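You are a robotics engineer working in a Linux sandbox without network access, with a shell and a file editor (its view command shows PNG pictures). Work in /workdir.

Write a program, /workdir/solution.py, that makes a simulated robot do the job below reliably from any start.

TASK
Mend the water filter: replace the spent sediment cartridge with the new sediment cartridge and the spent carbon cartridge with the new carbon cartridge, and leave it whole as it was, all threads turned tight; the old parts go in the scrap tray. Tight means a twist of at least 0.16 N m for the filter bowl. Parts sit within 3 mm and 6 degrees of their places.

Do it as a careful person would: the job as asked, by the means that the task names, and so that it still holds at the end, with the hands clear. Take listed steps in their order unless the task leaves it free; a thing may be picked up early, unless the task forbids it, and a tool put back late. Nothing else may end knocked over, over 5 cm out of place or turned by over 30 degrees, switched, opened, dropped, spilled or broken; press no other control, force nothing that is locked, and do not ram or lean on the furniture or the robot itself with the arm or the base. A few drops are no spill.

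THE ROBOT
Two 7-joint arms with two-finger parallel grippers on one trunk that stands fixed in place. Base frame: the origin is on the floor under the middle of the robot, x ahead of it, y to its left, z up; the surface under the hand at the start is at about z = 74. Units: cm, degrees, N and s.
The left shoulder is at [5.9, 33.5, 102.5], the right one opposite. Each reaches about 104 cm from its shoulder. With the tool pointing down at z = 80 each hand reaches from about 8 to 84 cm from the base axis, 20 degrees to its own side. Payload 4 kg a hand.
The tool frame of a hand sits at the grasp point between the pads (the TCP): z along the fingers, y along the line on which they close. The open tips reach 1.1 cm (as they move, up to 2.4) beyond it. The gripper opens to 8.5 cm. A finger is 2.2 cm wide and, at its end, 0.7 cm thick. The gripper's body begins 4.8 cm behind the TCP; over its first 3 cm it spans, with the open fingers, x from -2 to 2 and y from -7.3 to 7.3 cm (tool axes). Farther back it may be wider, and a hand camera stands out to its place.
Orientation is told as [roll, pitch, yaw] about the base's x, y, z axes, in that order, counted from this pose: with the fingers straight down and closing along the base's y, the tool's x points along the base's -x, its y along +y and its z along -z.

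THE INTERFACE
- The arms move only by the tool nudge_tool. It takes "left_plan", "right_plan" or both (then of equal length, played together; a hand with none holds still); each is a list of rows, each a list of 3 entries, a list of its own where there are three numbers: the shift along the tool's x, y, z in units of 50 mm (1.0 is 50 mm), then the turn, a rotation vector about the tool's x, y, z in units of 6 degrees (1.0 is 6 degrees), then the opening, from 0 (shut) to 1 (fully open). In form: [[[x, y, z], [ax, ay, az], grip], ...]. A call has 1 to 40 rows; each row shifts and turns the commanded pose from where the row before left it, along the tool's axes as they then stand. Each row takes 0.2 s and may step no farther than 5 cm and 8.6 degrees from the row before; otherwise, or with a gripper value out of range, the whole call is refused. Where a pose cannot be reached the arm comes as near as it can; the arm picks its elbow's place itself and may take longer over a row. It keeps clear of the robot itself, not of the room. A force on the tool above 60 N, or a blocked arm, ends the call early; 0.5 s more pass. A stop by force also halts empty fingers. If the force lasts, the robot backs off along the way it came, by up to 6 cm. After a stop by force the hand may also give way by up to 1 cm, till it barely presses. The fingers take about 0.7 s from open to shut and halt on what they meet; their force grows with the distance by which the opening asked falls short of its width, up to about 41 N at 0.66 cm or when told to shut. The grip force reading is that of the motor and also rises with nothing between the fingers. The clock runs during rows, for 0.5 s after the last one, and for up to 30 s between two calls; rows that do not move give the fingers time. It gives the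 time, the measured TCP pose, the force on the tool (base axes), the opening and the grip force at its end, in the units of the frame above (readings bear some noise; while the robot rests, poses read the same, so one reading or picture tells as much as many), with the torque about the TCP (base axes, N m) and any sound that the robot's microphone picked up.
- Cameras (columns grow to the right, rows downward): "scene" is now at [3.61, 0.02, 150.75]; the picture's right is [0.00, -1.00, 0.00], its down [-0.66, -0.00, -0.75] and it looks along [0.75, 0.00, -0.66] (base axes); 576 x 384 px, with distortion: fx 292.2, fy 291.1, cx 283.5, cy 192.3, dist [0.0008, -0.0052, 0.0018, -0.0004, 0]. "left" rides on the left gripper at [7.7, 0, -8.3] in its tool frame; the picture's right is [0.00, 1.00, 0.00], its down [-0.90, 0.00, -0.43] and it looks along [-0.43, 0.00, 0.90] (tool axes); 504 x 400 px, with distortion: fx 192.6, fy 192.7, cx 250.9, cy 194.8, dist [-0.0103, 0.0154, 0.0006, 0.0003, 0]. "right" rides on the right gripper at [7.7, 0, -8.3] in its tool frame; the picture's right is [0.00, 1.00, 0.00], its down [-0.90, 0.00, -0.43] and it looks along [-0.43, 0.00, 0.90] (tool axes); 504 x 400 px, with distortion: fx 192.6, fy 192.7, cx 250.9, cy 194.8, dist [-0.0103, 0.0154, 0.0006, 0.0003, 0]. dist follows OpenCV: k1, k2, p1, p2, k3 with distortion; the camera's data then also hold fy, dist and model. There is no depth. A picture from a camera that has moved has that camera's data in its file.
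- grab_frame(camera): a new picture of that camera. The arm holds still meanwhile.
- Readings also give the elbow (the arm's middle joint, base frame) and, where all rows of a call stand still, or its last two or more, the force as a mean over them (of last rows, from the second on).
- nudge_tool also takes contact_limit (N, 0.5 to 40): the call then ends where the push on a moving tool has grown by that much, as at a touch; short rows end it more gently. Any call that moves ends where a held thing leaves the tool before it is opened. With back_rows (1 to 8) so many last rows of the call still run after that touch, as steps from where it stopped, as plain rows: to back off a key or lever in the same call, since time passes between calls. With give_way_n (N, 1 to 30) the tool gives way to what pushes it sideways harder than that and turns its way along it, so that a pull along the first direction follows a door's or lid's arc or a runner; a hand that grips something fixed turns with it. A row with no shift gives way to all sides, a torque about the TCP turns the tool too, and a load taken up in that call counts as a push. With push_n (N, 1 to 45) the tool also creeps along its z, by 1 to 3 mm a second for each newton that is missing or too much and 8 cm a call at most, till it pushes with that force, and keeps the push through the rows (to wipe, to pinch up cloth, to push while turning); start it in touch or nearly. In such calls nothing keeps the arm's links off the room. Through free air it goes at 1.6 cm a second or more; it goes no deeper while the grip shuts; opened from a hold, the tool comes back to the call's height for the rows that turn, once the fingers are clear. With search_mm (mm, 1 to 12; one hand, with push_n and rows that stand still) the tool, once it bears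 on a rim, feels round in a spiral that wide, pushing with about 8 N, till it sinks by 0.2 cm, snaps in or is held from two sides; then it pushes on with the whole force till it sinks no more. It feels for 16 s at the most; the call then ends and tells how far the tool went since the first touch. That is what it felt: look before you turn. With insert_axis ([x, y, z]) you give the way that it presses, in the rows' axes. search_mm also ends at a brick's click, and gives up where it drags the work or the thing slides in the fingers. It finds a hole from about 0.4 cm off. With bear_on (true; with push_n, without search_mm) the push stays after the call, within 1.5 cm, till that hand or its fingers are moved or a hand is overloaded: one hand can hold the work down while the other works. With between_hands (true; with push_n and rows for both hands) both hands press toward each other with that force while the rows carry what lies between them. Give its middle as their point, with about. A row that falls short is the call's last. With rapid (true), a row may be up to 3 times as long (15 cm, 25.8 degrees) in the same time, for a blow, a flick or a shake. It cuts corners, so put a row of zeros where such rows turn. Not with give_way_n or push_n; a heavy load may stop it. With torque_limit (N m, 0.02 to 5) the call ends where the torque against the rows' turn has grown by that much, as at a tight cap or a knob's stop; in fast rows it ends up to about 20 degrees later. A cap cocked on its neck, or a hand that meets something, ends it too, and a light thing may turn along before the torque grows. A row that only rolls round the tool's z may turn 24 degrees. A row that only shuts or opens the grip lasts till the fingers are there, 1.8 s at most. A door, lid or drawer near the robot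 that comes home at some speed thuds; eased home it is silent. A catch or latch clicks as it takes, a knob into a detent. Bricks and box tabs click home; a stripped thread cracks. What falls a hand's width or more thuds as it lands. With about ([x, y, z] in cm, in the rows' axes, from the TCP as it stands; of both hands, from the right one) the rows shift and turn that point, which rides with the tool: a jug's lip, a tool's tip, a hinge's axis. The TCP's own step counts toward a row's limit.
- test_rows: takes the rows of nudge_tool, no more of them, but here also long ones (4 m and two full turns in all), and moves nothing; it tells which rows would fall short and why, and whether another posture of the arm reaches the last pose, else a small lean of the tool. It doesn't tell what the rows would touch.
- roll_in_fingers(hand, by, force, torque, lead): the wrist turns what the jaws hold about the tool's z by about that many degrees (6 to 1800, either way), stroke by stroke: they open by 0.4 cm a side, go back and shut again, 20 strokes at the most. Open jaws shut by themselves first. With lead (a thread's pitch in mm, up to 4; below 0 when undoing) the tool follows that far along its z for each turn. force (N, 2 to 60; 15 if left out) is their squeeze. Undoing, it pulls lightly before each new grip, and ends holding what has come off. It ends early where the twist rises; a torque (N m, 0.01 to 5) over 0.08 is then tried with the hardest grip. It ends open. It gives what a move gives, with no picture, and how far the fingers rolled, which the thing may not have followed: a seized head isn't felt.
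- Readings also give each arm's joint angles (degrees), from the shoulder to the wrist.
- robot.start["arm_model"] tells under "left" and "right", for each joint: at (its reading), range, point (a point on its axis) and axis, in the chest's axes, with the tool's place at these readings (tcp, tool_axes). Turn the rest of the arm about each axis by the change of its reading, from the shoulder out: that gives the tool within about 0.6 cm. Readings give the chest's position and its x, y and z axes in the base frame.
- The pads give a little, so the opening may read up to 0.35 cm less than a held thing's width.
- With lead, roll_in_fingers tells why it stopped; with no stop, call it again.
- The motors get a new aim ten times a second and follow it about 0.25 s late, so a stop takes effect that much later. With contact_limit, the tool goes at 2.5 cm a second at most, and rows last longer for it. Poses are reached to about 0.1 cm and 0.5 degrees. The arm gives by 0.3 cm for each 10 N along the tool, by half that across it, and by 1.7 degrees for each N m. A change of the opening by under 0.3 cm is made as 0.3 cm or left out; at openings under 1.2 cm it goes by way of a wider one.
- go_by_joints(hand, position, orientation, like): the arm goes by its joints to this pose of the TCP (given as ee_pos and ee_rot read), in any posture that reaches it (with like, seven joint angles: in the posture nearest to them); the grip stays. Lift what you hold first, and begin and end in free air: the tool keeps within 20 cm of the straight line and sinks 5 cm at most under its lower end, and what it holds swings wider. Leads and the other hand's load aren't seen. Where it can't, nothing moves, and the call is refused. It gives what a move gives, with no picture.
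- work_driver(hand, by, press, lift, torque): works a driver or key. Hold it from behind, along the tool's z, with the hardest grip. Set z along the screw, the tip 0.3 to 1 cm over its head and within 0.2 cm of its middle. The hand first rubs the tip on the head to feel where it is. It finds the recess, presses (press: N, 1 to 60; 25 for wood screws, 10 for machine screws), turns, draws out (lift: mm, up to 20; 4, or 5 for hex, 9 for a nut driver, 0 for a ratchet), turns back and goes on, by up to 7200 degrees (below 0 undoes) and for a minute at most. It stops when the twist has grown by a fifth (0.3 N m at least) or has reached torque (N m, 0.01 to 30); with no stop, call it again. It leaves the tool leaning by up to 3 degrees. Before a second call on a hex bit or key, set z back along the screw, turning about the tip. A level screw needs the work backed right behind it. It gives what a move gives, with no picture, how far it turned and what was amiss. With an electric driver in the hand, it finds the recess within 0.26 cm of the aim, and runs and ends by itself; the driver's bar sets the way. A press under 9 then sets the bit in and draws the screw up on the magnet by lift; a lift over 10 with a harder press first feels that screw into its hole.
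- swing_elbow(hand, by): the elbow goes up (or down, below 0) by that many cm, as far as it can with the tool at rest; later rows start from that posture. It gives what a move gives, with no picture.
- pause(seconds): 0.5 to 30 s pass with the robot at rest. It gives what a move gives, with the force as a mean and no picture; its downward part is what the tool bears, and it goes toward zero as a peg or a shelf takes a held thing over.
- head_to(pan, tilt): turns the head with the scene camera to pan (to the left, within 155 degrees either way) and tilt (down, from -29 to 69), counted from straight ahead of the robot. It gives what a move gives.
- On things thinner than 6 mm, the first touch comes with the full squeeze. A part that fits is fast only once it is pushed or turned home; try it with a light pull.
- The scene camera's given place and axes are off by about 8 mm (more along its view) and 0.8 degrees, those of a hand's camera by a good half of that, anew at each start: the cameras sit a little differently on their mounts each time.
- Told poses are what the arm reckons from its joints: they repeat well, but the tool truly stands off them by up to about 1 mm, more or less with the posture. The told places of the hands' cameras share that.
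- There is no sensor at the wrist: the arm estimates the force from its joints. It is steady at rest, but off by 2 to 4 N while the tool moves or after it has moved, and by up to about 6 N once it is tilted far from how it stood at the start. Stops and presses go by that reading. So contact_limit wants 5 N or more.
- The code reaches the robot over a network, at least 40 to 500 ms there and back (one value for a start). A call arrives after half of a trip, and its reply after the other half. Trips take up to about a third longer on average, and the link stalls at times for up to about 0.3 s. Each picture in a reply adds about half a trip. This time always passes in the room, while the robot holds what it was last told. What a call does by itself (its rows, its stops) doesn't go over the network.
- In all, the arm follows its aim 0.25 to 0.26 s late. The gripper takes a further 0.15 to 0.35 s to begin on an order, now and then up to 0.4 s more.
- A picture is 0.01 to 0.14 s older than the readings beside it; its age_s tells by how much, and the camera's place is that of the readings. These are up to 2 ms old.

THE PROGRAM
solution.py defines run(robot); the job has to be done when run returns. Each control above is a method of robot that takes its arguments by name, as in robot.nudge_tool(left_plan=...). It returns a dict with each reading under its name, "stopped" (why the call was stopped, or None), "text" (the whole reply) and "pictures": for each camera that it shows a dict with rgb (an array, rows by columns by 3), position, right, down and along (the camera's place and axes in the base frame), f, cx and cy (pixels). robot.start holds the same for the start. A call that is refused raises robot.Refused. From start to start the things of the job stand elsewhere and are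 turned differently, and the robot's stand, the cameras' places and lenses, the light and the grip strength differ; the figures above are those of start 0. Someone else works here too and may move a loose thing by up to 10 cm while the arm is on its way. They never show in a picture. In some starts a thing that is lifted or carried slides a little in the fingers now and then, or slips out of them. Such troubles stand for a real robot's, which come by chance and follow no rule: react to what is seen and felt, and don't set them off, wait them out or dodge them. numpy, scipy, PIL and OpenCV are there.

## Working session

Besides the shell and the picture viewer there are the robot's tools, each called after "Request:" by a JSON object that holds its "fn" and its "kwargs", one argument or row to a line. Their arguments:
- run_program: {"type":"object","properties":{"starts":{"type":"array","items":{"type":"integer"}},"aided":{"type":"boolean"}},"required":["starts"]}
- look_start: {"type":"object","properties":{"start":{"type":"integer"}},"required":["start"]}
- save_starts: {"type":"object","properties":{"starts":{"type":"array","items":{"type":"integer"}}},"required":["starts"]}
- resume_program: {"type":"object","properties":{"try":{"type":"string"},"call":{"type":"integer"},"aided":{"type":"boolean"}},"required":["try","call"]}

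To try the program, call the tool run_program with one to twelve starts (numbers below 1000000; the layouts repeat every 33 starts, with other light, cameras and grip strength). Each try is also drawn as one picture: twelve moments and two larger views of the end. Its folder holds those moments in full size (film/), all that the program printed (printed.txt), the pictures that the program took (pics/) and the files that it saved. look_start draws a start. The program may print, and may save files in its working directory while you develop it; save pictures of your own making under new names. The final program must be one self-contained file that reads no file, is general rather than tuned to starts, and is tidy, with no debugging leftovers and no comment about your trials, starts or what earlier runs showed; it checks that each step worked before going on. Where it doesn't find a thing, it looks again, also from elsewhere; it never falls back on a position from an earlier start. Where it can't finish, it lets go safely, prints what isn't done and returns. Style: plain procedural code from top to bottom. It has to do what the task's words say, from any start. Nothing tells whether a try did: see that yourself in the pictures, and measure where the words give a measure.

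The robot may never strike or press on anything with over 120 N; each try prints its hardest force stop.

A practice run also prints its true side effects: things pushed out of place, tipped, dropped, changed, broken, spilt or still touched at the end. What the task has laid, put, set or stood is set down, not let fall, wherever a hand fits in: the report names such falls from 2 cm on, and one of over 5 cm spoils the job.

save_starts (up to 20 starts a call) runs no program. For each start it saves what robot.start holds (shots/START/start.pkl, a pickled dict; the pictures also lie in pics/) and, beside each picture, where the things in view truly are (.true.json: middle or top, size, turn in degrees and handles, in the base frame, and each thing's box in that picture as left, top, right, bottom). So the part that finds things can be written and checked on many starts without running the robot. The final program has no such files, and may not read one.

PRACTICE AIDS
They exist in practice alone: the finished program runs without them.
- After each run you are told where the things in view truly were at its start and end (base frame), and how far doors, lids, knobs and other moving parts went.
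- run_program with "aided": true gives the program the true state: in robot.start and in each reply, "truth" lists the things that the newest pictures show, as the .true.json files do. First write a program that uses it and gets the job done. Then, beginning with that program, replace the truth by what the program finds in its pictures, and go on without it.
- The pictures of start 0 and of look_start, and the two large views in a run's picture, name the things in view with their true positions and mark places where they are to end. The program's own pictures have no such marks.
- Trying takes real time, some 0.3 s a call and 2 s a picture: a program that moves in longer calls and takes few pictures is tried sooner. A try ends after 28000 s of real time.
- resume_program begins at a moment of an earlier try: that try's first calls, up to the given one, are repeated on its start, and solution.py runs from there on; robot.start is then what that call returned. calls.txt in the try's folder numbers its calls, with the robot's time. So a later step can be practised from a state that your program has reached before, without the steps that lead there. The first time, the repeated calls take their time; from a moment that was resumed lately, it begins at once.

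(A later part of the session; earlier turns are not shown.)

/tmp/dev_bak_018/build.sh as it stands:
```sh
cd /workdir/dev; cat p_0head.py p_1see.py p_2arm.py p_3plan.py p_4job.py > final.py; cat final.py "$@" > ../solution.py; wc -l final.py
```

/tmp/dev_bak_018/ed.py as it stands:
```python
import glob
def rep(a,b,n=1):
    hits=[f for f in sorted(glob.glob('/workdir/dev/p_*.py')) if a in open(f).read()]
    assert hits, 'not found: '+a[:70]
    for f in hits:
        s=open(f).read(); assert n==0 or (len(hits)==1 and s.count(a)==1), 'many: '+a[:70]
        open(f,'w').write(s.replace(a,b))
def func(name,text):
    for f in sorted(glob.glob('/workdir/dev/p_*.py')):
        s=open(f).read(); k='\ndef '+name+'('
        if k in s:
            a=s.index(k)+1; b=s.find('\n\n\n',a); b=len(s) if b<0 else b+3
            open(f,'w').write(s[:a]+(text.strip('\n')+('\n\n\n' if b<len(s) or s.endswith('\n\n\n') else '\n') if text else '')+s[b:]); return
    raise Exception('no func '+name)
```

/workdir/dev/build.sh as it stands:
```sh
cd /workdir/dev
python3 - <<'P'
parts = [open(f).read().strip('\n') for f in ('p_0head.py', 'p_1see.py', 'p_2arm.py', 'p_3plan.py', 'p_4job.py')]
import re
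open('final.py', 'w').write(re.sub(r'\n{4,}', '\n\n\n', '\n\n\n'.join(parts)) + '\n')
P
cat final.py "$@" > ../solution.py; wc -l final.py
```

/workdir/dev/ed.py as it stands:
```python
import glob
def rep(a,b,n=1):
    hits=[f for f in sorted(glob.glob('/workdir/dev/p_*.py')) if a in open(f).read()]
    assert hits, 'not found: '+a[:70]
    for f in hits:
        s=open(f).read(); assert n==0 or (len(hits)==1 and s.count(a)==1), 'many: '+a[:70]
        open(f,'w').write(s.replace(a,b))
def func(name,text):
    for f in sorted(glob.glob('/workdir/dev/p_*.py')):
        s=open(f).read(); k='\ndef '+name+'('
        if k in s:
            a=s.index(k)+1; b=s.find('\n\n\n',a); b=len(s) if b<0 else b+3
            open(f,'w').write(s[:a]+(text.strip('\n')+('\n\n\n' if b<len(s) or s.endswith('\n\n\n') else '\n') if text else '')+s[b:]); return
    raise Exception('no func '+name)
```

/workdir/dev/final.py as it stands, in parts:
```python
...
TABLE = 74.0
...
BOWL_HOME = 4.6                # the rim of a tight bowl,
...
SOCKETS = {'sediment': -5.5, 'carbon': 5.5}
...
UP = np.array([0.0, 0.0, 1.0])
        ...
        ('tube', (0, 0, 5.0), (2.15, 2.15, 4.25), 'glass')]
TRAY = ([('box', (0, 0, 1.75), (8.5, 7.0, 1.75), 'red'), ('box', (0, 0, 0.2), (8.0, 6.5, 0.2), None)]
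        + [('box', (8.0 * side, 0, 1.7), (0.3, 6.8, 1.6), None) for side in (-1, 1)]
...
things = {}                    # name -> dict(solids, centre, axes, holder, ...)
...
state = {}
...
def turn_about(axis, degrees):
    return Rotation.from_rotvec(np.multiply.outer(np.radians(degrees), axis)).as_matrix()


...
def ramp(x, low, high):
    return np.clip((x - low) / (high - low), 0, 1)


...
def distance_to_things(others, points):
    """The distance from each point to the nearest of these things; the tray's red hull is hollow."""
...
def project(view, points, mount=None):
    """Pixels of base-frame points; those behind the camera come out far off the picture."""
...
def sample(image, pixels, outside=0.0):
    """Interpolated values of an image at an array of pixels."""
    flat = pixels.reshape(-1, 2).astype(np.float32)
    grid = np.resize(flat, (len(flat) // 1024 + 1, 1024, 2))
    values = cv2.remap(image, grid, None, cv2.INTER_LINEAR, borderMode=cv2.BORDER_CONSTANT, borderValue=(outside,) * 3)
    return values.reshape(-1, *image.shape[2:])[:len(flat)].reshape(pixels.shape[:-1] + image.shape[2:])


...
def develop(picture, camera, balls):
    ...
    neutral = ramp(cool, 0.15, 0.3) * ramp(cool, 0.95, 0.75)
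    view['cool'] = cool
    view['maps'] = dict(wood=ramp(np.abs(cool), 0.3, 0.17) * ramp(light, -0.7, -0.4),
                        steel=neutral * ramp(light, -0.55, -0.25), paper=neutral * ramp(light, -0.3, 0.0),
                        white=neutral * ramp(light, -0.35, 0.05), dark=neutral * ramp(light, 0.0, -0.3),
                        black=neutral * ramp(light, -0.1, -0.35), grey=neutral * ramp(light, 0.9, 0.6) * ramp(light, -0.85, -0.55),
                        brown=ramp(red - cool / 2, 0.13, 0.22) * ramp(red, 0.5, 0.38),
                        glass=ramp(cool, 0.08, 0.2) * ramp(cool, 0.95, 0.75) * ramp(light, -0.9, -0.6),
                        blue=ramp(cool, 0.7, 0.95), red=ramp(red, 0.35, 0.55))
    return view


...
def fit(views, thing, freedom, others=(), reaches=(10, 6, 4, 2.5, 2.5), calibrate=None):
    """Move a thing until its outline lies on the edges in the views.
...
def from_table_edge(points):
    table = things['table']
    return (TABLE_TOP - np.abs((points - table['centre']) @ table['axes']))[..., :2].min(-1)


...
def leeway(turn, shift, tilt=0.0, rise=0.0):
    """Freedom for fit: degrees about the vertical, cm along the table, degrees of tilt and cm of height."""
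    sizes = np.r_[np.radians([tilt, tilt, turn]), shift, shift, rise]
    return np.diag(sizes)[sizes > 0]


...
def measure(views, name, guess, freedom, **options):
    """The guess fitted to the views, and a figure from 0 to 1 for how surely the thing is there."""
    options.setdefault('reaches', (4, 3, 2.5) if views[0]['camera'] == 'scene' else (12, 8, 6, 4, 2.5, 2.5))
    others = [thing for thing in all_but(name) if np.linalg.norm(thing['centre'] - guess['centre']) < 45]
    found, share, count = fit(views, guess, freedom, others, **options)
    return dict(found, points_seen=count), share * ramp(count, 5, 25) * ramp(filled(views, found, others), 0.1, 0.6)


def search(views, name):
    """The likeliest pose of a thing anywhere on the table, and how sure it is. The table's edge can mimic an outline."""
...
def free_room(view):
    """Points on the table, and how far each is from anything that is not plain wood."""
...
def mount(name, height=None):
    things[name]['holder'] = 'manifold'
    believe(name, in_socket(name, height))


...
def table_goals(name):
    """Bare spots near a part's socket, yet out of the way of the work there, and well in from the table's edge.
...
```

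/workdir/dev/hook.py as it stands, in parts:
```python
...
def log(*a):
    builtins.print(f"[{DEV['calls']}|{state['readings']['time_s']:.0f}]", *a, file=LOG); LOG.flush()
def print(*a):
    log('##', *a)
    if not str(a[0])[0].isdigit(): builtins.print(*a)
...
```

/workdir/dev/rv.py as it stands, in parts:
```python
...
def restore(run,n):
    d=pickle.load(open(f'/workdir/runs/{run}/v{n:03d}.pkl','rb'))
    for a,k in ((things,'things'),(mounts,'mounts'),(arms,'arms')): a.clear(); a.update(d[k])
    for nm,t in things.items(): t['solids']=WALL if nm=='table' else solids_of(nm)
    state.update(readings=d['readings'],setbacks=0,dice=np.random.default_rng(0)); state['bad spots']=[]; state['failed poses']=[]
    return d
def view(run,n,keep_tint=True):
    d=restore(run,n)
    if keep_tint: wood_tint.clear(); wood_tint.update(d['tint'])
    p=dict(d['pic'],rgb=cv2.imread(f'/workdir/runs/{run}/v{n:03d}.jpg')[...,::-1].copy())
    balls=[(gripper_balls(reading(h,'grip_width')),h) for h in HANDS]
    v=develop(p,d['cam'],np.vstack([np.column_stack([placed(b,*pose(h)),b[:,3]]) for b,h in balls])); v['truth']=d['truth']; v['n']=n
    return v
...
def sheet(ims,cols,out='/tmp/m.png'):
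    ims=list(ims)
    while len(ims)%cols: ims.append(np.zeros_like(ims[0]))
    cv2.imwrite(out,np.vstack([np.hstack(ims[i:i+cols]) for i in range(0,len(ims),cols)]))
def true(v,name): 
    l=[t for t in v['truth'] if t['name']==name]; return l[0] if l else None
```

View /workdir/dev/m.png

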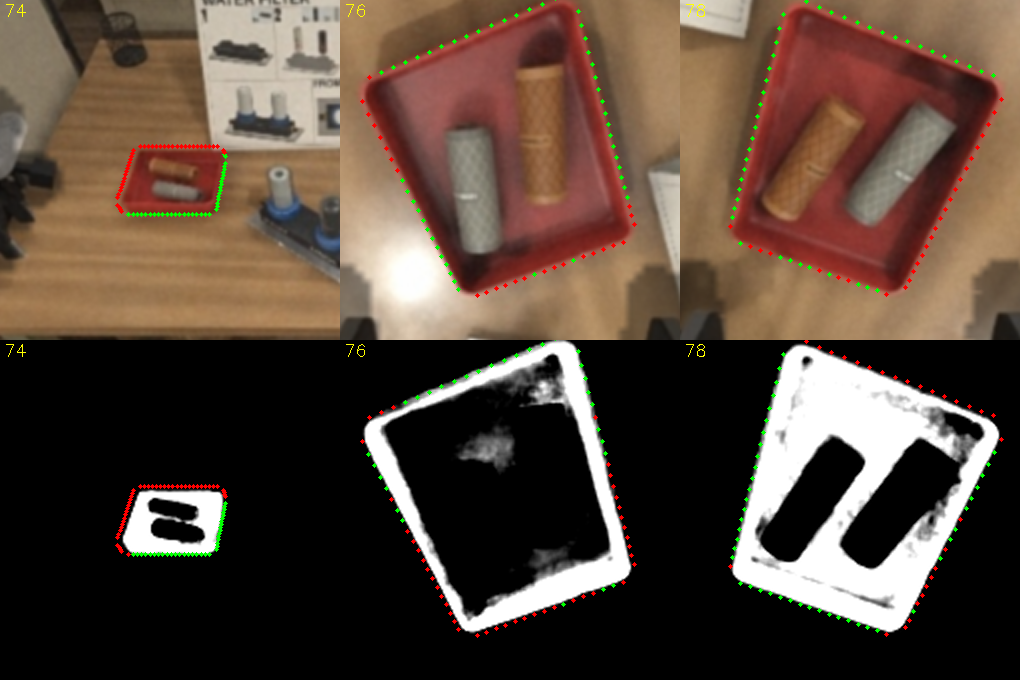

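```bash
cd /workdir/dev; cat > t13.py <<'E'
exec(open('rv.py').read())
from multiprocessing import Pool
def one(run):
    L=open(f'/workdir/runs/{run}/log.txt').read()
    ns=[int(x) for x in re.findall(r'v(\d+) [lr] SEARCH tray',L)][:1]
    if not ns: return None
    vs=[view(run,n) for n in (ns[0]-1,ns[0])]; t=true(vs[1],'scrap')
    if not t: return None
    th=dict(things['tray'],centre=np.r_[t['top'][:2],74.],axes=turn_about(UP,t['yaw']))
    res={}
    for a in (8.2,8.3,8.4,8.5):
      for h in (1.6,1.7,1.75,1.85):
        g=dict(th,solids=[('box',(0,0,h),(a,a-1.5,h),'red')]); res[a,h]=fit(vs,g,leeway(5,1),[],(6,4,2.5,2.5))[1]
    return run,res
if __name__=='__main__':
    runs=[d.split('/')[-1] for d in sorted(glob.glob('/workdir/runs/02[1235]_*'))]
    with Pool(4) as P: R=[r for r in P.map(one,runs) if r]
    for k in R[0][1]: print(k,np.percentile([r[1][k] for r in R],[0,10,50]).round(2),end=' ;  ')
    print(); print([max(r[1],key=r[1].get) for r in R])
E
time python3 t13.py; for n in tray manifold 'new sediment' 'new carbon' 'spent sediment' 'spent carbon' 'bowl'; do echo -n "$n: "; grep -h "[lr] SEARCH.* $n\|[lr] SEARCH $n" ../runs/02[235]_*/log.txt | grep -v None$ | python3 -c "
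import sys,re,numpy as np
v=[]
for l in sys.stdin:
    m=re.search(r'(\d\.\d\d) \[.*err \[(.*?)\]',l)
    if m and np.abs(np.array(m.group(2).split(),float)[:2]).max()<0.6: v.append(float(m.group(1)))
print(len(v),np.sort(v)[:8],np.median(v) if v else '')"; done
```

```text
(8.2, 1.6) [0.46 0.53 0.67] ;  (8.2, 1.7) [0.61 0.77 0.89] ;  (8.2, 1.75) [0.64 0.79 0.91] ;  (8.2, 1.85) [0.69 0.75 0.9 ] ;  (8.3, 1.6) [0.59 0.68 0.82] ;  (8.3, 1.7) [0.72 0.8  0.9 ] ;  (8.3, 1.75) [0.78 0.88 0.94] ;  (8.3, 1.85) [0.79 0.83 0.86] ;  (8.4, 1.6) [0.73 0.88 0.92] ;  (8.4, 1.7) [0.77 0.84 0.9 ] ;  (8.4, 1.75) [0.77 0.83 0.88] ;  (8.4, 1.85) [0.58 0.72 0.82] ;  (8.5, 1.6) [0.74 0.81 0.89] ;  (8.5, 1.7) [0.65 0.7  0.85] ;  (8.5, 1.75) [0.51 0.6  0.69] ;  (8.5, 1.85) [0.45 0.49 0.54] ;  
[(8.2, 1.7), (8.4, 1.7), (8.4, 1.7), (8.3, 1.75), (8.3, 1.7), (8.3, 1.75), (8.3, 1.75), (8.3, 1.75), (8.5, 1.6), (8.5, 1.6), (8.4, 1.6), (8.3, 1.75), (8.3, 1.7), (8.5, 1.6), (8.3, 1.7), (8.2, 1.7), (8.2, 1.7), (8.2, 1.75), (8.2, 1.7), (8.5, 1.6), (8.2, 1.75), (8.3, 1.75), (8.3, 1.7), (8.3, 1.75), (8.2, 1.7), (8.2, 1.85), (8.5, 1.6), (8.3, 1.75), (8.4, 1.6), (8.2, 1.85), (8.3, 1.75), (8.2, 1.75), (8.4, 1.6), (8.3, 1.7), (8.5, 1.6), (8.3, 1.7), (8.4, 1.6), (8.3, 1.75), (8.3, 1.75), (8.3, 1.7), (8.4, 1.7), (8.3, 1.75)]
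tray: 0 [] 
manifold: 1 [0.92] 0.92
new sediment: 36 [0.87 0.88 0.9  0.9  0.91 0.92 0.93 0.94] 0.975
new carbon: 39 [0.81 0.81 0.87 0.89 0.9  0.91 0.91 0.91] 0.96
spent sediment: 5 [0.72 0.76 0.8  0.83 0.88] 0.8
spent carbon: 8 [0.81 0.84 0.88 0.88 0.89 0.9  0.92 0.96] 0.885
bowl: 17 [0.74 0.79 0.79 0.79 0.82 0.82 0.83 0.86] 0.88
real	0m4.343s
user	0m7.514s
sys	0m0.415s
```

```bash
cd /workdir/dev; cat > t14.py <<'E'
exec(open('rv.py').read())
from multiprocessing import Pool
def one(run):
    L=open(f'/workdir/runs/{run}/log.txt').read(); out=[]
    for kind,pat in (('h',r'v(\d+) [lr] SEARCH tray'),('m',r'v(\d+) [lr] tray'),('s',r'v(\d+) s SEARCH tray'),('e',r'v(\d+) s tray')):
        ns=[int(x) for x in re.findall(pat,L)]
        for n in {'h':ns[:3],'m':ns,'s':ns[:1],'e':ns[-1:]}[kind]:
            vs=[view(run,k) for k in ((n-1,n) if kind=='h' else (n,))]; t=true(vs[-1],'scrap')
            if not t: continue
            f,s=search(vs,'tray') if kind in 'hs' else measure(vs,'tray',things['tray'],leeway(5,1))
            if f and (kind!='m' or f['points_seen']>=30): out.append((kind,s,np.linalg.norm(f['centre'][:2]-t['top'][:2]),run,n))
    return out
if __name__=='__main__':
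    runs=[d.split('/')[-1] for d in sorted(glob.glob('/workdir/runs/02[1235]_*'))]
    with Pool(4) as P: R=sum(P.map(one,runs),[])
    for k in 'hmse':
        r=[x for x in R if x[0]==k]; print(k,len(r),'sure',np.percentile([x[1] for x in r],[0,5,20,50]),'err',np.percentile([x[2] for x in r],[50,90,100]),min(r,key=lambda x:x[1])[3:])
E
sh build.sh; python3 t14.py; python3 - <<'E'
import sys; sys.path.insert(0,'/workdir/dev')
from ed import *
rep("(8.5, 7.0, 1.75), 'red')","(8.3, 6.8, 1.75), 'red')")
rep("red=ramp(red, 0.35, 0.55))","red=ramp(red + 0.4 * cool, 0.17, 0.3))")
E
sh build.sh; python3 t14.py
python3 - <<'E'
import glob,re,collections,numpy as np
D=collections.defaultdict(list)
for f in glob.glob('/workdir/runs/02[235]_*/log.txt'):
    for l in open(f):
        m=re.search(r'v(\d+) ([lrs]) ([a-z ]+) (\d\.\d\d) n(\d+) d\[.*?\] err \[(.*?)\]',l)
        if m and int(m.group(5))>=30 and np.abs(np.array(m.group(6).split(),float)).max()<0.4: D['s' if m.group(2)=='s' else 'h',m.group(3).replace('sediment bowl','bowl').replace('carbon bowl','bowl')].append(float(m.group(4)))
for k in sorted(D): print(k,len(D[k]),np.percentile(D[k],[0,1,5,50]).round(2))
E
```

```text
1585 final.py
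h 52 sure [0.14 0.2  0.59 0.67] err [0.13 0.45 5.82] ('025_start228', 24)
m 18 sure [0.61 0.61 0.67 0.7 ] err [0.27 0.41 0.46] ('023_start51', 29)
s 42 sure [0.44 0.6  0.74 0.9 ] err [1.54 2.92 3.55] ('025_start205', 1)
e 42 sure [0.51 0.59 0.72 0.81] err [0.32 0.78 1.03] ('022_start13', 66)
1585 final.py
h 52 sure [0.13 0.27 0.83 0.89] err [0.16 0.27 6.97] ('021_start22', 29)
m 13 sure [0.74 0.77 0.8  0.81] err [0.2  0.28 0.35] ('021_start22', 59)
s 42 sure [0.46 0.8  0.97 1.  ] err [1.46 2.61 4.6 ] ('025_start205', 1)
e 42 sure [0.95 0.95 0.96 1.  ] err [0.34 0.77 1.05] ('023_start36', 73)
('h', 'bowl') 429 [0.63 0.65 0.71 0.85]
('h', 'manifold') 882 [0.71 0.79 0.84 0.95]
('h', 'new carbon') 116 [0.76 0.78 0.83 0.95]
('h', 'new sediment') 109 [0.63 0.69 0.86 0.98]
('h', 'spent carbon') 39 [0.5  0.53 0.75 0.98]
('h', 'spent sediment') 32 [0.69 0.73 0.84 0.95]
('h', 'tray') 19 [0.67 0.67 0.69 0.76]
('s', 'bowl') 17 [0.43 0.46 0.57 0.8 ]
('s', 'manifold') 174 [0.75 0.78 0.79 0.86]
('s', 'new carbon') 37 [0.82 0.83 0.84 0.96]
('s', 'new sediment') 16 [0.72 0.72 0.74 0.96]
('s', 'spent carbon') 27 [0.05 0.23 0.78 0.91]
('s', 'spent sediment') 60 [0.51 0.54 0.58 0.78]
('s', 'tray') 84 [0.45 0.46 0.56 0.84]
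```

```bash
cd /workdir/dev; grep -B3 -A2 'v29 . SEARCH tray' ../runs/021_start22/log.txt | cut -c1-130; echo; awk '/INJECT/{f=1} f' ../runs/025_start220/log.txt | grep -v 'SWING\|test:\|borne\|Tz .* w .* [23][0-9]$\| s leaflet\|SEARCH leaflet\| s tray\| s spent\| at \[' | cut -c1-128 | head -64; echo; grep -B8 -A3 'something is under' ../runs/025_start209/log.txt | cut -c1-150
```

```text
[159|303]    SWING left [34.81, 7.39, 119.41] [38.2, 14.91, 122.69]
[160|303]    v29 HAND 0.97 was [0.99 0.   2.52] 45 now [1.06 0.   2.55] 45 true [1.1  0.   2.61] 45
[160|303]    v29 l tray 0.42 n23 d[ 0.11 -0.05  0.  ] err [ 0.12 -0.07  0.  ] tilt 0/None
[160|303]    v29 l SEARCH tray 0.17 [74.94 29.87 74.  ] err [2.44 5.17 0.  ] tilt 0/None
[162|305]    drop left c3.8 slant45 lean45 y0 o4.1 r15 [74.01 21.22 76.96] post[  67.   72. -115.   48.   73.] [40.1, 79.4, -102.9
[163|314]    stop: the force on the tool ch [74.07, 21.19, 76.96] F [0.5, 1.1, 1.0] Tz -0.24 w 2.99 20

[308|570] ## INJECT carbon bowl [63.91 -5.21 81.85]
[310|575] ## 575 s: put the carbon bowl down (table)
[311|575]    v43 HAND 0.83 was [0.   0.   6.46] -0 now [-0.03  0.03  8.61] -1 true [-0.01 -0.05  8.87] 0
[311|575] ## INJECT carbon bowl [63.91 -5.2  86.98]
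[312|579] ##     the carbon bowl slipped out of the fingers
[317|586]    v44 s manifold 0.95 n122 d[-0.32 -0.04  0.  ] err [-0.16 -0.01  0.  ] tilt 0/0
[317|586]    v44 s new carbon 1.00 n57 d[-0.01  0.05  0.  ] err [-0.13  0.06  0.03] tilt 90/90
[317|586]    v44 s carbon bowl 0.81 n27 d[ 0.08 -0.1   0.  ] err [ 0.3   0.04 -2.92] tilt 1/1
[317|586]    v44 s SEARCH carbon bowl 0.30 [ 59.89 -15.51  76.87] err [ -3.79 -14.98  -6.82] tilt 85/1
[317|586] ## 586 s: look at the carbon bowl
[324|597]    v46 r manifold 0.92 n243 d[-0.3  -0.07  0.  ] err [-0.13 -0.04  0.  ] tilt 0/0
[324|597]    v46 r carbon bowl 0.76 n164 d[ 0.03  0.03 -1.04] err [-0.12  0.01  0.04] tilt 1/1
[324|597]    v46 r carbon bowl 0.76 n164 d[ 0.03  0.03 -0.05] err [-0.13  0.01  0.03] tilt 1/1
[324|597]    v46 r carbon bowl 0.76 n164 d[ 0.03  0.03 -2.03] err [-0.12  0.01  0.05] tilt 1/1
[324|597] ## 597 s: unscrew the carbon bowl
[324|597]    plan right c0.8 slant-0 lean0 y0 o6.4 r11 [63.53 -5.37 84.95] post[ 66.  70. -64.   0.  55.]
[327|599]    v47 r manifold 0.90 n146 d[-0.    0.03  0.  ] err [-0.14 -0.01  0.  ] tilt 0/0
[329|602]    v48 r manifold 0.90 n145 d[ 0.01 -0.03  0.  ] err [-0.12 -0.04  0.  ] tilt 0/0
[371|698]    stop: the force on the tool ch [63.53, -5.47, 86.76] F [0.9, -4.4, 1.3] Tz 0.04 w 4.24 3
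[373|700]    stop: the force on the tool ch [63.53, -5.48, 86.76] F [2.0, -3.3, -1.0] Tz 0.01 w 4.24 3
[373|700]    feel short 1.38
[384|714] ##     the fingers missed the carbon bowl
[390|722]    v49 s manifold 0.97 n117 d[-0.11  0.    0.  ] err [-0.24 -0.04  0.  ] tilt 0/0
[390|722]    v49 s new carbon 1.00 n57 d[-0.01  0.04  0.  ] err [-0.13  0.06  0.03] tilt 90/90
[390|722]    v49 s carbon bowl 0.88 n82 d[0.05 0.05 0.  ] err [-0.12  0.07  0.78] tilt 0/1
[390|722]    v49 s SEARCH carbon bowl 0.31 [ 59.87 -15.52  76.85] err [ -3.78 -14.98  -6.84] tilt 85/1
[390|722] ## 722 s: look at the carbon bowl
[398|735]    v51 r manifold 0.96 n218 d[-0.1 -0.   0. ] err [-0.22 -0.04  0.  ] tilt 0/0
[398|735]    v51 r carbon bowl 0.79 n164 d[-0.01  0.03  0.01] err [-0.34 -0.01  1.09] tilt 1/1
[398|735]    v51 r carbon bowl 0.79 n164 d[-0.02  0.05  0.95] err [-0.33 -0.02  1.03] tilt 1/1
[398|735]    v51 r carbon bowl 0.76 n164 d[-0.01  0.03 -0.96] err [-0.34 -0.    1.12] tilt 0/1
[398|735] ## 735 s: unscrew the carbon bowl
[398|735]    plan right c1.0 slant-0 lean0 y0 o6.4 r10 [63.4 -5.4 86. ] post[66. 72. 33.  0. 55.]
[401|740]    v52 r manifold 0.85 n149 d[0.02 0.03 0.  ] err [-0.2  -0.01  0.  ] tilt 0/0
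[406|745]    v53 r manifold 0.85 n135 d[-0.01  0.01  0.  ] err [-0.22 -0.    0.  ] tilt 0/0
[414|760] ## 760 s: put the carbon bowl down (table)
[415|760]    v54 HAND 0.88 was [-0.11  0.    6.49] -0 now [-0.1  -0.03  6.28] 0 true [-0.03 -0.01  6.58] 0
[419|765]    v55 HAND 0.82 was [-0.1  -0.03  6.28] 0 now [-0.09 -0.02  6.29] 0 true [-0.07 -0.04  6.55] -1
[419|765]    drop right c6.3 slant0 lean0 y-0 o5.3 r15 [ 70.09 -17.05  80.29] post[67. 69. 37.  0. 62.] [-14.0, 90.2, -31.4]
[422|777]    stop: the force on the tool ch [70.08, -17.02, 80.55] F [1.0, -1.6, -0.2] Tz 0.22 w 4.28 14
[422|777]    feel short 0.26
[425|781]    v56 r carbon bowl 0.84 n82 d[-0.35  0.16 -0.21] err [-0.28  0.12  0.03] tilt 2/0
[425|781] ## 781 s: take the spent carbon cartridge
[425|781]    plan left c1.9 slant55 lean55 y0 o5.4 r11 [62.19 -5.69 85.29] post[56. 52. 53. 77. 55.]
[430|792]    v57 l manifold 0.95 n24 d[ 0.21 -0.03  0.  ] err [0.09 0.07 0.  ] tilt 0/0
[435|798]    v58 l manifold 0.98 n41 d[ 0.22 -0.03  0.  ] err [0.1  0.07 0.  ] tilt 0/0
[440|807] ## 807 s: put the spent carbon down (tray)
[441|807]    v59 HAND 0.91 was [1.25 0.   2.46] 55 now [ 1.08 -0.01  2.34] 55 true [1.25 0.01 2.51] 55
[446|818]    v60 HAND 0.94 was [ 1.08 -0.01  2.34] 55 now [ 1.22 -0.02  2.41] 55 true [ 1.2  -0.11  2.48] 55
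[446|818]    v60 l tray 0.76 n34 d[ 0.06 -0.13  0.  ] err [ 0.03 -0.01  0.  ] tilt 0/None
[447|819]    drop left c5.4 slant55 lean35 y0 o4.1 r15 [70.38 24.78 77.17] post[  62.   59. -114.   42.   63.] [14.9, 66.1, -89.
[448|828]    feel short 0.08
[451|832]    v61 l spent carbon 1.00 n58 d[0.13 0.04 0.03] err [0.05 0.05 0.12] tilt 90/90
[451|832] ## 832 s: take the new carbon cartridge
[451|832]    plan right c6.5 slant55 lean38 y15 o5.4 r15 [ 56.65 -27.58  77.19] post[  34.   30.  145. -137.   44.]
[458|842]    v62 r new carbon 0.95 n58 d[-0.02  0.09  0.  ] err [-0.13  0.1   0.03] tilt 90/90
[460|846]    v63 r new carbon 0.00 n54 d[0.18 0.01 0.  ] err [ 2.05 -9.09  0.03] tilt 90/90
[460|846] ##     the new carbon is not where it was
[464|852]    v64 s manifold 0.97 n123 d[-0.02 -0.03  0.  ] err [-0.14  0.07  0.  ] tilt 0/0
[464|852]    v64 s new carbon 0.00 n57 d[-0.32 -0.18  0.  ] err [ 1.55 -9.28  0.03] tilt 90/90
[464|852]    v64 s SEARCH new carbon 1.00 [ 57.2  -18.49  75.59] err [-0.3   0.11  0.09] tilt 90/90
[464|852]    v64 s carbon bowl 0.93 n82 d[ 0.19 -0.09  0.  ] err [-0.21  0.08 -0.02] tilt 0/0
[464|852] ## 852 s: look at the new carbon
[471|861]    v66 r manifold 0.93 n145 d[ 0.03 -0.1   0.  ] err [-0.09 -0.01  0.  ] tilt 0/0

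[357|635] ## 635 s: put the carbon bowl down (table)
[358|635]    v51 HAND 0.68 was [0.   0.   6.48] 0 now [ 0.01 -0.02  6.36] 0 true [ 0.01 -0.04  6.53] -1
[359|638]    SWING right [25.38, -3.19, 125.0] [28.92, -14.59, 132.71]
[362|642]    v52 HAND 0.79 was [ 0.01 -0.02  6.36] 0 now [-0.04 -0.03  6.35] -0 true [-0.01 -0.04  6.53] -1
[363|643]    drop right c4.9 slant-0 lean0 y-0 o5.3 r15 [ 67.98 -25.03  80.35] post[63. 62. 68. -0. 56.] [-13.1, 83.1, -60.5]
[364|650]    stop: the force on the tool ch [68.02, -25.06, 81.36] F [-0.3, -1.3, 1.5] Tz 0.02 w 4.29 20
[366|653]    stop: the force on the tool ch [68.07, -25.04, 81.34] F [0.3, -1.7, 1.3] Tz 0.07 w 4.29 17
[366|653]    feel short 0.99
[366|653] ##     something is under the carbon bowl
[370|658]    v53 s leaflet 0.71 n112 d[0.   0.17 0.  ] 
[370|658]    v53 s SEARCH leaflet 0.72 [84.78  4.39 87.2 ] 
[370|658]    v53 s manifold 0.79 n124 d[-0.02 -0.    0.  ] err [-0.08  0.13  0.  ] tilt 0/0
```

```bash
cd /workdir/dev; cat > t15.py <<'E'
exec(open('rv.py').read())
from multiprocessing import Pool
def board_pts(t):
    a=turn_about(UP,t['yaw']); s=np.array(t['size'][:2])/2
    return np.array([np.r_[t['centre'][:2],74.]+a@[x*s[0],y*s[1],0] for x in np.linspace(-1,1,15) for y in np.linspace(-1,1,7)])
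def one(run):
    L=open(f'/workdir/runs/{run}/log.txt').read(); out=[]
    ns=sorted({int(x) for x in re.findall(r'v(\d+) s leaflet',L)})
    for n in ns[1:2]+ns[-1:]:
        v=view(run,n); t=true(v,'cartridge board')
        if not t: continue
        g,room=free_room(v); d=np.linalg.norm(g[:,None]-board_pts(t),axis=-1).min(1)
        inner=(from_table_edge(g)>12)&(g[:,0]<80)
        out.append((np.max((room-d)[d<4]),(room[inner]>6).mean(),run,n))
    return out
if __name__=='__main__':
    runs=[d.split('/')[-1] for d in sorted(glob.glob('/workdir/runs/02[1235]_*'))]
    with Pool(4) as P: R=sorted(sum(P.map(one,runs),[]),reverse=True)
    print(len(R),'overestimate',np.array([r[0] for r in R[:14]]),'median',np.median([r[0] for r in R]).round(2),'free',np.percentile([r[1] for r in R],[0,10,50]))
    ims=[]
    for _,_,run,n in R[:3]:
        v=view(run,n); t=true(v,'cartridge board'); g,room=free_room(v)
        grid=np.stack(np.meshgrid(np.arange(90,28,-0.2),np.arange(20,-55,-0.2),TABLE,indexing='ij'),-1)[:,:,0]
        im=sample(v['rgb'],project(v,grid))[...,::-1].astype(np.uint8).copy(); ims.append(im.copy())
        for p,r in zip(g,room):
            if r>4.5: cv2.circle(im,(int((20-p[1])/0.2),int((90-p[0])/0.2)),2,(0,255,0),-1)
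        ims.append(im); print(run,n,t)
    sheet(ims[0::2]+ims[1::2],3,'m.png')
E
python3 t15.py
```

```text
80 overestimate [4.41 4.31 4.31 4.   3.74 3.63 3.61 3.33 3.33 3.11 2.87 2.87 2.68 2.67] median 2.11 free [0.04 0.1  0.15]
025_start209 19 {'name': 'cartridge board', 'centre': [61.9, -25.5, 74.7], 'size': [15.0, 8.0, 1.4], 'yaw': -94.0, 'tilt': 0, 'foot_top_z': [74.0, 75.4]}
022_start13 66 {'name': 'cartridge board', 'centre': [62.7, -25.7, 74.7], 'size': [15.0, 8.0, 1.4], 'yaw': -104.0, 'tilt': 0, 'foot_top_z': [74.0, 75.4]}
022_start13 66 {'name': 'cartridge board', 'centre': [62.7, -25.7, 74.7], 'size': [15.0, 8.0, 1.4], 'yaw': -104.0, 'tilt': 0, 'foot_top_z': [74.0, 75.4]}
```

View /workdir/dev/m.png

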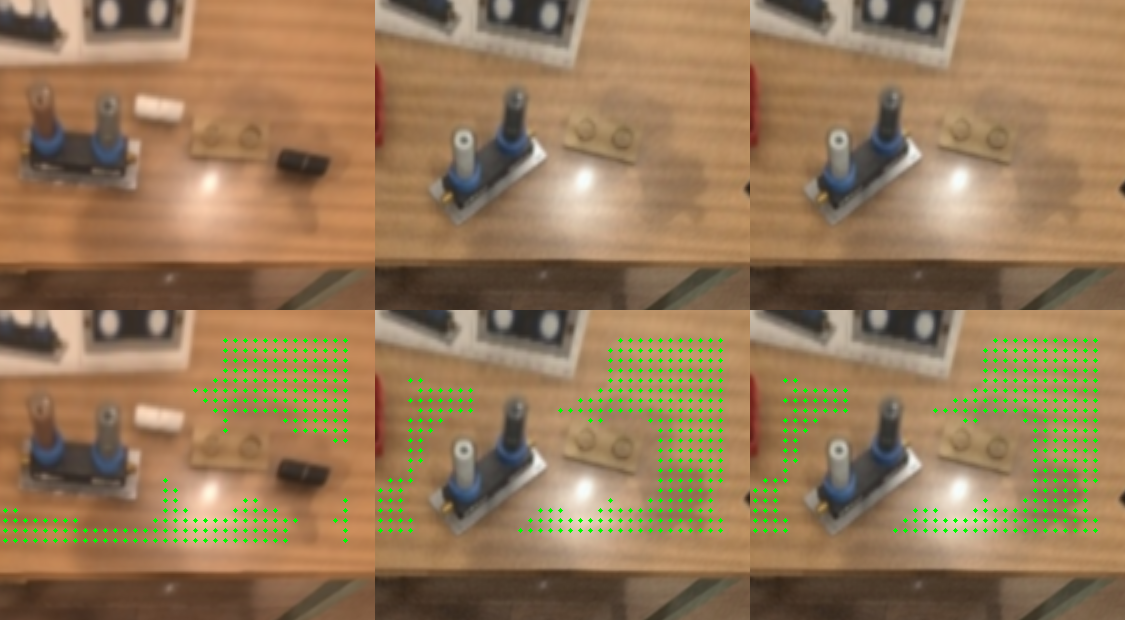

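```bash
cd /workdir/dev; python3 - <<'E'
import sys; sys.path.insert(0,'/workdir/dev')
from ed import *
func('free_room','''def free_room(view):
    """Points on the table, and how far each is from anything that is not plain wood.

    The cartridge board hardly stands out from the table, except by being a little greener.
    """
    cell = 0.5
    grid = np.stack(np.meshgrid(np.arange(28, 90, cell), np.arange(-55, 55, cell), TABLE, indexing='ij'), -1)[:, :, 0]
    pixels = project(view, grid)
    tone = np.log(sample(view['rgb'], pixels) + 4)
    contrast = np.abs(tone - cv2.GaussianBlur(tone, (0, 0), 2)).max(-1)
    plain = (sample((view['maps']['wood'] + view['maps']['white']) * view['free'], pixels) > 0.4) & (contrast < 0.07)
    green = cv2.GaussianBlur(tone, (0, 0), 1) @ [-0.6, 1, -0.4]
    plain &= green < np.median(green[plain]) + 0.04
    plain = cv2.medianBlur(np.pad(plain[2:-2, 2:-2], 2).astype(np.uint8), 3) * (contrast < 0.12).astype(np.uint8)
    room = cv2.distanceTransform(plain, cv2.DIST_L2, 5) * cell
    return grid[::4, ::4].reshape(-1, 3), np.minimum(room, from_table_edge(grid) - 2)[::4, ::4].ravel()
''')
E
sh build.sh; python3 t15.py | cut -c1-150; cat > t16.py <<'E'
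exec(open('rv.py').read())
exec(open('t15.py').read().split('def one')[0].split('import Pool')[1])
from multiprocessing import Pool
def one(run):
    L=open(f'/workdir/runs/{run}/log.txt').read()
    n=sorted({int(x) for x in re.findall(r'v(\d+) s leaflet',L)})[1]; v=view(run,n); t=true(v,'cartridge board')
    m=int(re.findall(r'v(\d+) . HAND',L)[0]); restore(run,m); state['overview']=v; out=[]
    for k in SOCKETS:
        b=k+' bowl'; things['sediment bowl']['holder']=None if k=='sediment' else 'manifold'
        if k=='carbon': mount('sediment bowl',BOWL_HOME); things[b]['holder']=None
        g=min((x for x in table_goals(b) if x[2][2,2]>.9),key=lambda x:x[0])
        out.append((from_table_edge(g[1]),np.linalg.norm(g[1]-board_pts(t),axis=1).min() if t else 30,distance_to_things([things['leaflet']],g[1]+2*UP),distance_to_things([things['manifold'],things['tray']],g[1]+2*UP),g[0]))
    return out
if __name__=='__main__':
    runs=[d.split('/')[-1] for d in sorted(glob.glob('/workdir/runs/02[1235]_*'))]
    with Pool(4) as P: R=np.array(sum(P.map(one,runs),[]),float)
    for nm,c in zip(('edge','board','leaflet','manifold/tray','cost'),R.T): print(nm,np.percentile(c,[0,5,25,50,75,100]).round(1))
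E
python3 t16.py
```

```text
1590 final.py
80 overestimate [4.41 4.07 4.07 4.   3.74 3.63 3.61 3.33 3.11 2.9  2.87 2.87 2.68 2.67] median 2.11 free [0.04 0.1  0.15]
025_start209 19 {'name': 'cartridge board', 'centre': [61.9, -25.5, 74.7], 'size': [15.0, 8.0, 1.4], 'yaw': -94.0, 'tilt': 0, 'foot_top_z': [74.0, 75.
022_start13 66 {'name': 'cartridge board', 'centre': [62.7, -25.7, 74.7], 'size': [15.0, 8.0, 1.4], 'yaw': -104.0, 'tilt': 0, 'foot_top_z': [74.0, 75.
022_start13 66 {'name': 'cartridge board', 'centre': [62.7, -25.7, 74.7], 'size': [15.0, 8.0, 1.4], 'yaw': -104.0, 'tilt': 0, 'foot_top_z': [74.0, 75.multiprocessing.pool.RemoteTraceback: 
"""
Traceback (most recent call last):
  File "/workdir/dev/t16.py", line 7, in one
    m=int(re.findall(r'v(\d+) . HAND',L)[0]); restore(run,m); state['overview']=v; out=[]
          ~~~~~~~~~~~~~~~~~~~~~~~~~~~~~~^^^
IndexError: list index out of range
"""

The above exception was the direct cause of the following exception:

Traceback (most recent call last):
  File "/workdir/dev/t16.py", line 16, in <module>
    with Pool(4) as P: R=np.array(sum(P.map(one,runs),[]),float)
                                      ~~~~~^^^^^^^^^^
IndexError: list index out of range
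```

View /workdir/dev/m.png

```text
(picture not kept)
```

```bash
cd /workdir/dev; cat > t17.py <<'E'
exec(open('rv.py').read())
exec(open('t15.py').read().split('def one')[0].split('import Pool')[1])
from multiprocessing import Pool
def one(run):
    L=open(f'/workdir/runs/{run}/log.txt').read()
    n=sorted({int(x) for x in re.findall(r'v(\d+) s leaflet',L)})[-1]; v=view(run,n); t=true(v,'cartridge board')
    if not t: return []
    tone=np.log(cv2.GaussianBlur(v['rgb'],(0,0),1)+4); a=turn_about(UP,t['yaw']); c=np.r_[t['centre'][:2],74.6]
    P=np.random.default_rng(0).uniform(-1,1,(3000,3))*[16,12,0]; ins=(np.abs(P[:,:2])<[6.5,3]).all(1); out=(np.abs(P[:,:2])>[9,5.5]).any(1)
    T=sample(tone,project(v,c+P@a.T)); ok=sample(v['maps']['wood'],project(v,c+P@a.T))>.5
    D=np.c_[T[:,1]-T[:,0],T[:,2]-T[:,1],T@[-.6,1,-.4]]
    return [np.r_[np.median(D[ins],0)-np.median(D[out&ok],0),np.percentile(D[out&ok],98,axis=0)-np.median(D[out&ok],0)]]
if __name__=='__main__':
    runs=[d.split('/')[-1] for d in sorted(glob.glob('/workdir/runs/02[1235]_*'))]
    with Pool(4) as P: R=np.array(sum(P.map(one,runs),[]))
    np.set_printoptions(precision=3); print('board G-R, B-G, green | table p98 same'); print(np.percentile(R,[0,10,50,90,100],axis=0))
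v=view('025_start209',19); grid=np.stack(np.meshgrid(np.arange(56,70,1.),-25.,TABLE,indexing='ij'),-1).reshape(-1,3); print(np.log(sample(v['rgb'],project(v,grid))+4)@[-.6,1,-.4])
E
python3 t17.py
```

```text
board G-R, B-G, green | table p98 same
[[ 0.017 -0.067  0.03   0.032  0.071  0.008]
 [ 0.029 -0.054  0.035  0.041  0.076  0.009]
 [ 0.043 -0.031  0.039  0.051  0.086  0.011]
 [ 0.052 -0.015  0.042  0.061  0.1    0.014]
 [ 0.06   0.003  0.044  0.066  0.119  0.016]]
[-0.059 -0.059 -0.047 -0.028 -0.009 -0.016 -0.025 -0.013 -0.014 -0.023 -0.024 -0.042 -0.059 -0.059]
```

```bash
cd /workdir/dev; python3 - <<'E'
import sys; sys.path.insert(0,'/workdir/dev')
from ed import *
rep("np.median(green[plain]) + 0.04","np.median(green[plain]) + 0.02")
E
sed -i "s/m=int(re.findall(r'v(\\\\d+) . HAND',L)\[0\])/m=int(re.findall(r'v(\\\\d+) HAND',L)[0])/" t16.py; sh build.sh; python3 t15.py | cut -c1-150 | head -1; python3 t16.py 2>&1 | tail -6
```

```text
1590 final.py
80 overestimate [2.2  1.98 1.88 1.85 1.85 1.66 1.66 1.6  1.6  1.59 1.59 1.54 1.53 1.53] median 0.92 free [0.04 0.1  0.14]
edge [13.5 16.5 29.2 32.5 34.5 37.5]
board [ 4.5  5.1  8.  10.  30.3 45.1]
leaflet [ 5.2  6.4  8.4  9.3 14.  35.1]
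manifold/tray [ 5.   7.   8.4 10.2 12.4 25.2]
cost [2.  2.6 3.6 4.5 5.2 6.7]
```

```bash
cd /workdir/dev; sh build.sh; cmp final.py ../solution.py && grep -c 'truth\|pickle\|INJECT' ../solution.py; cp final.py final_026.py
```

```text
1590 final.py
0
```

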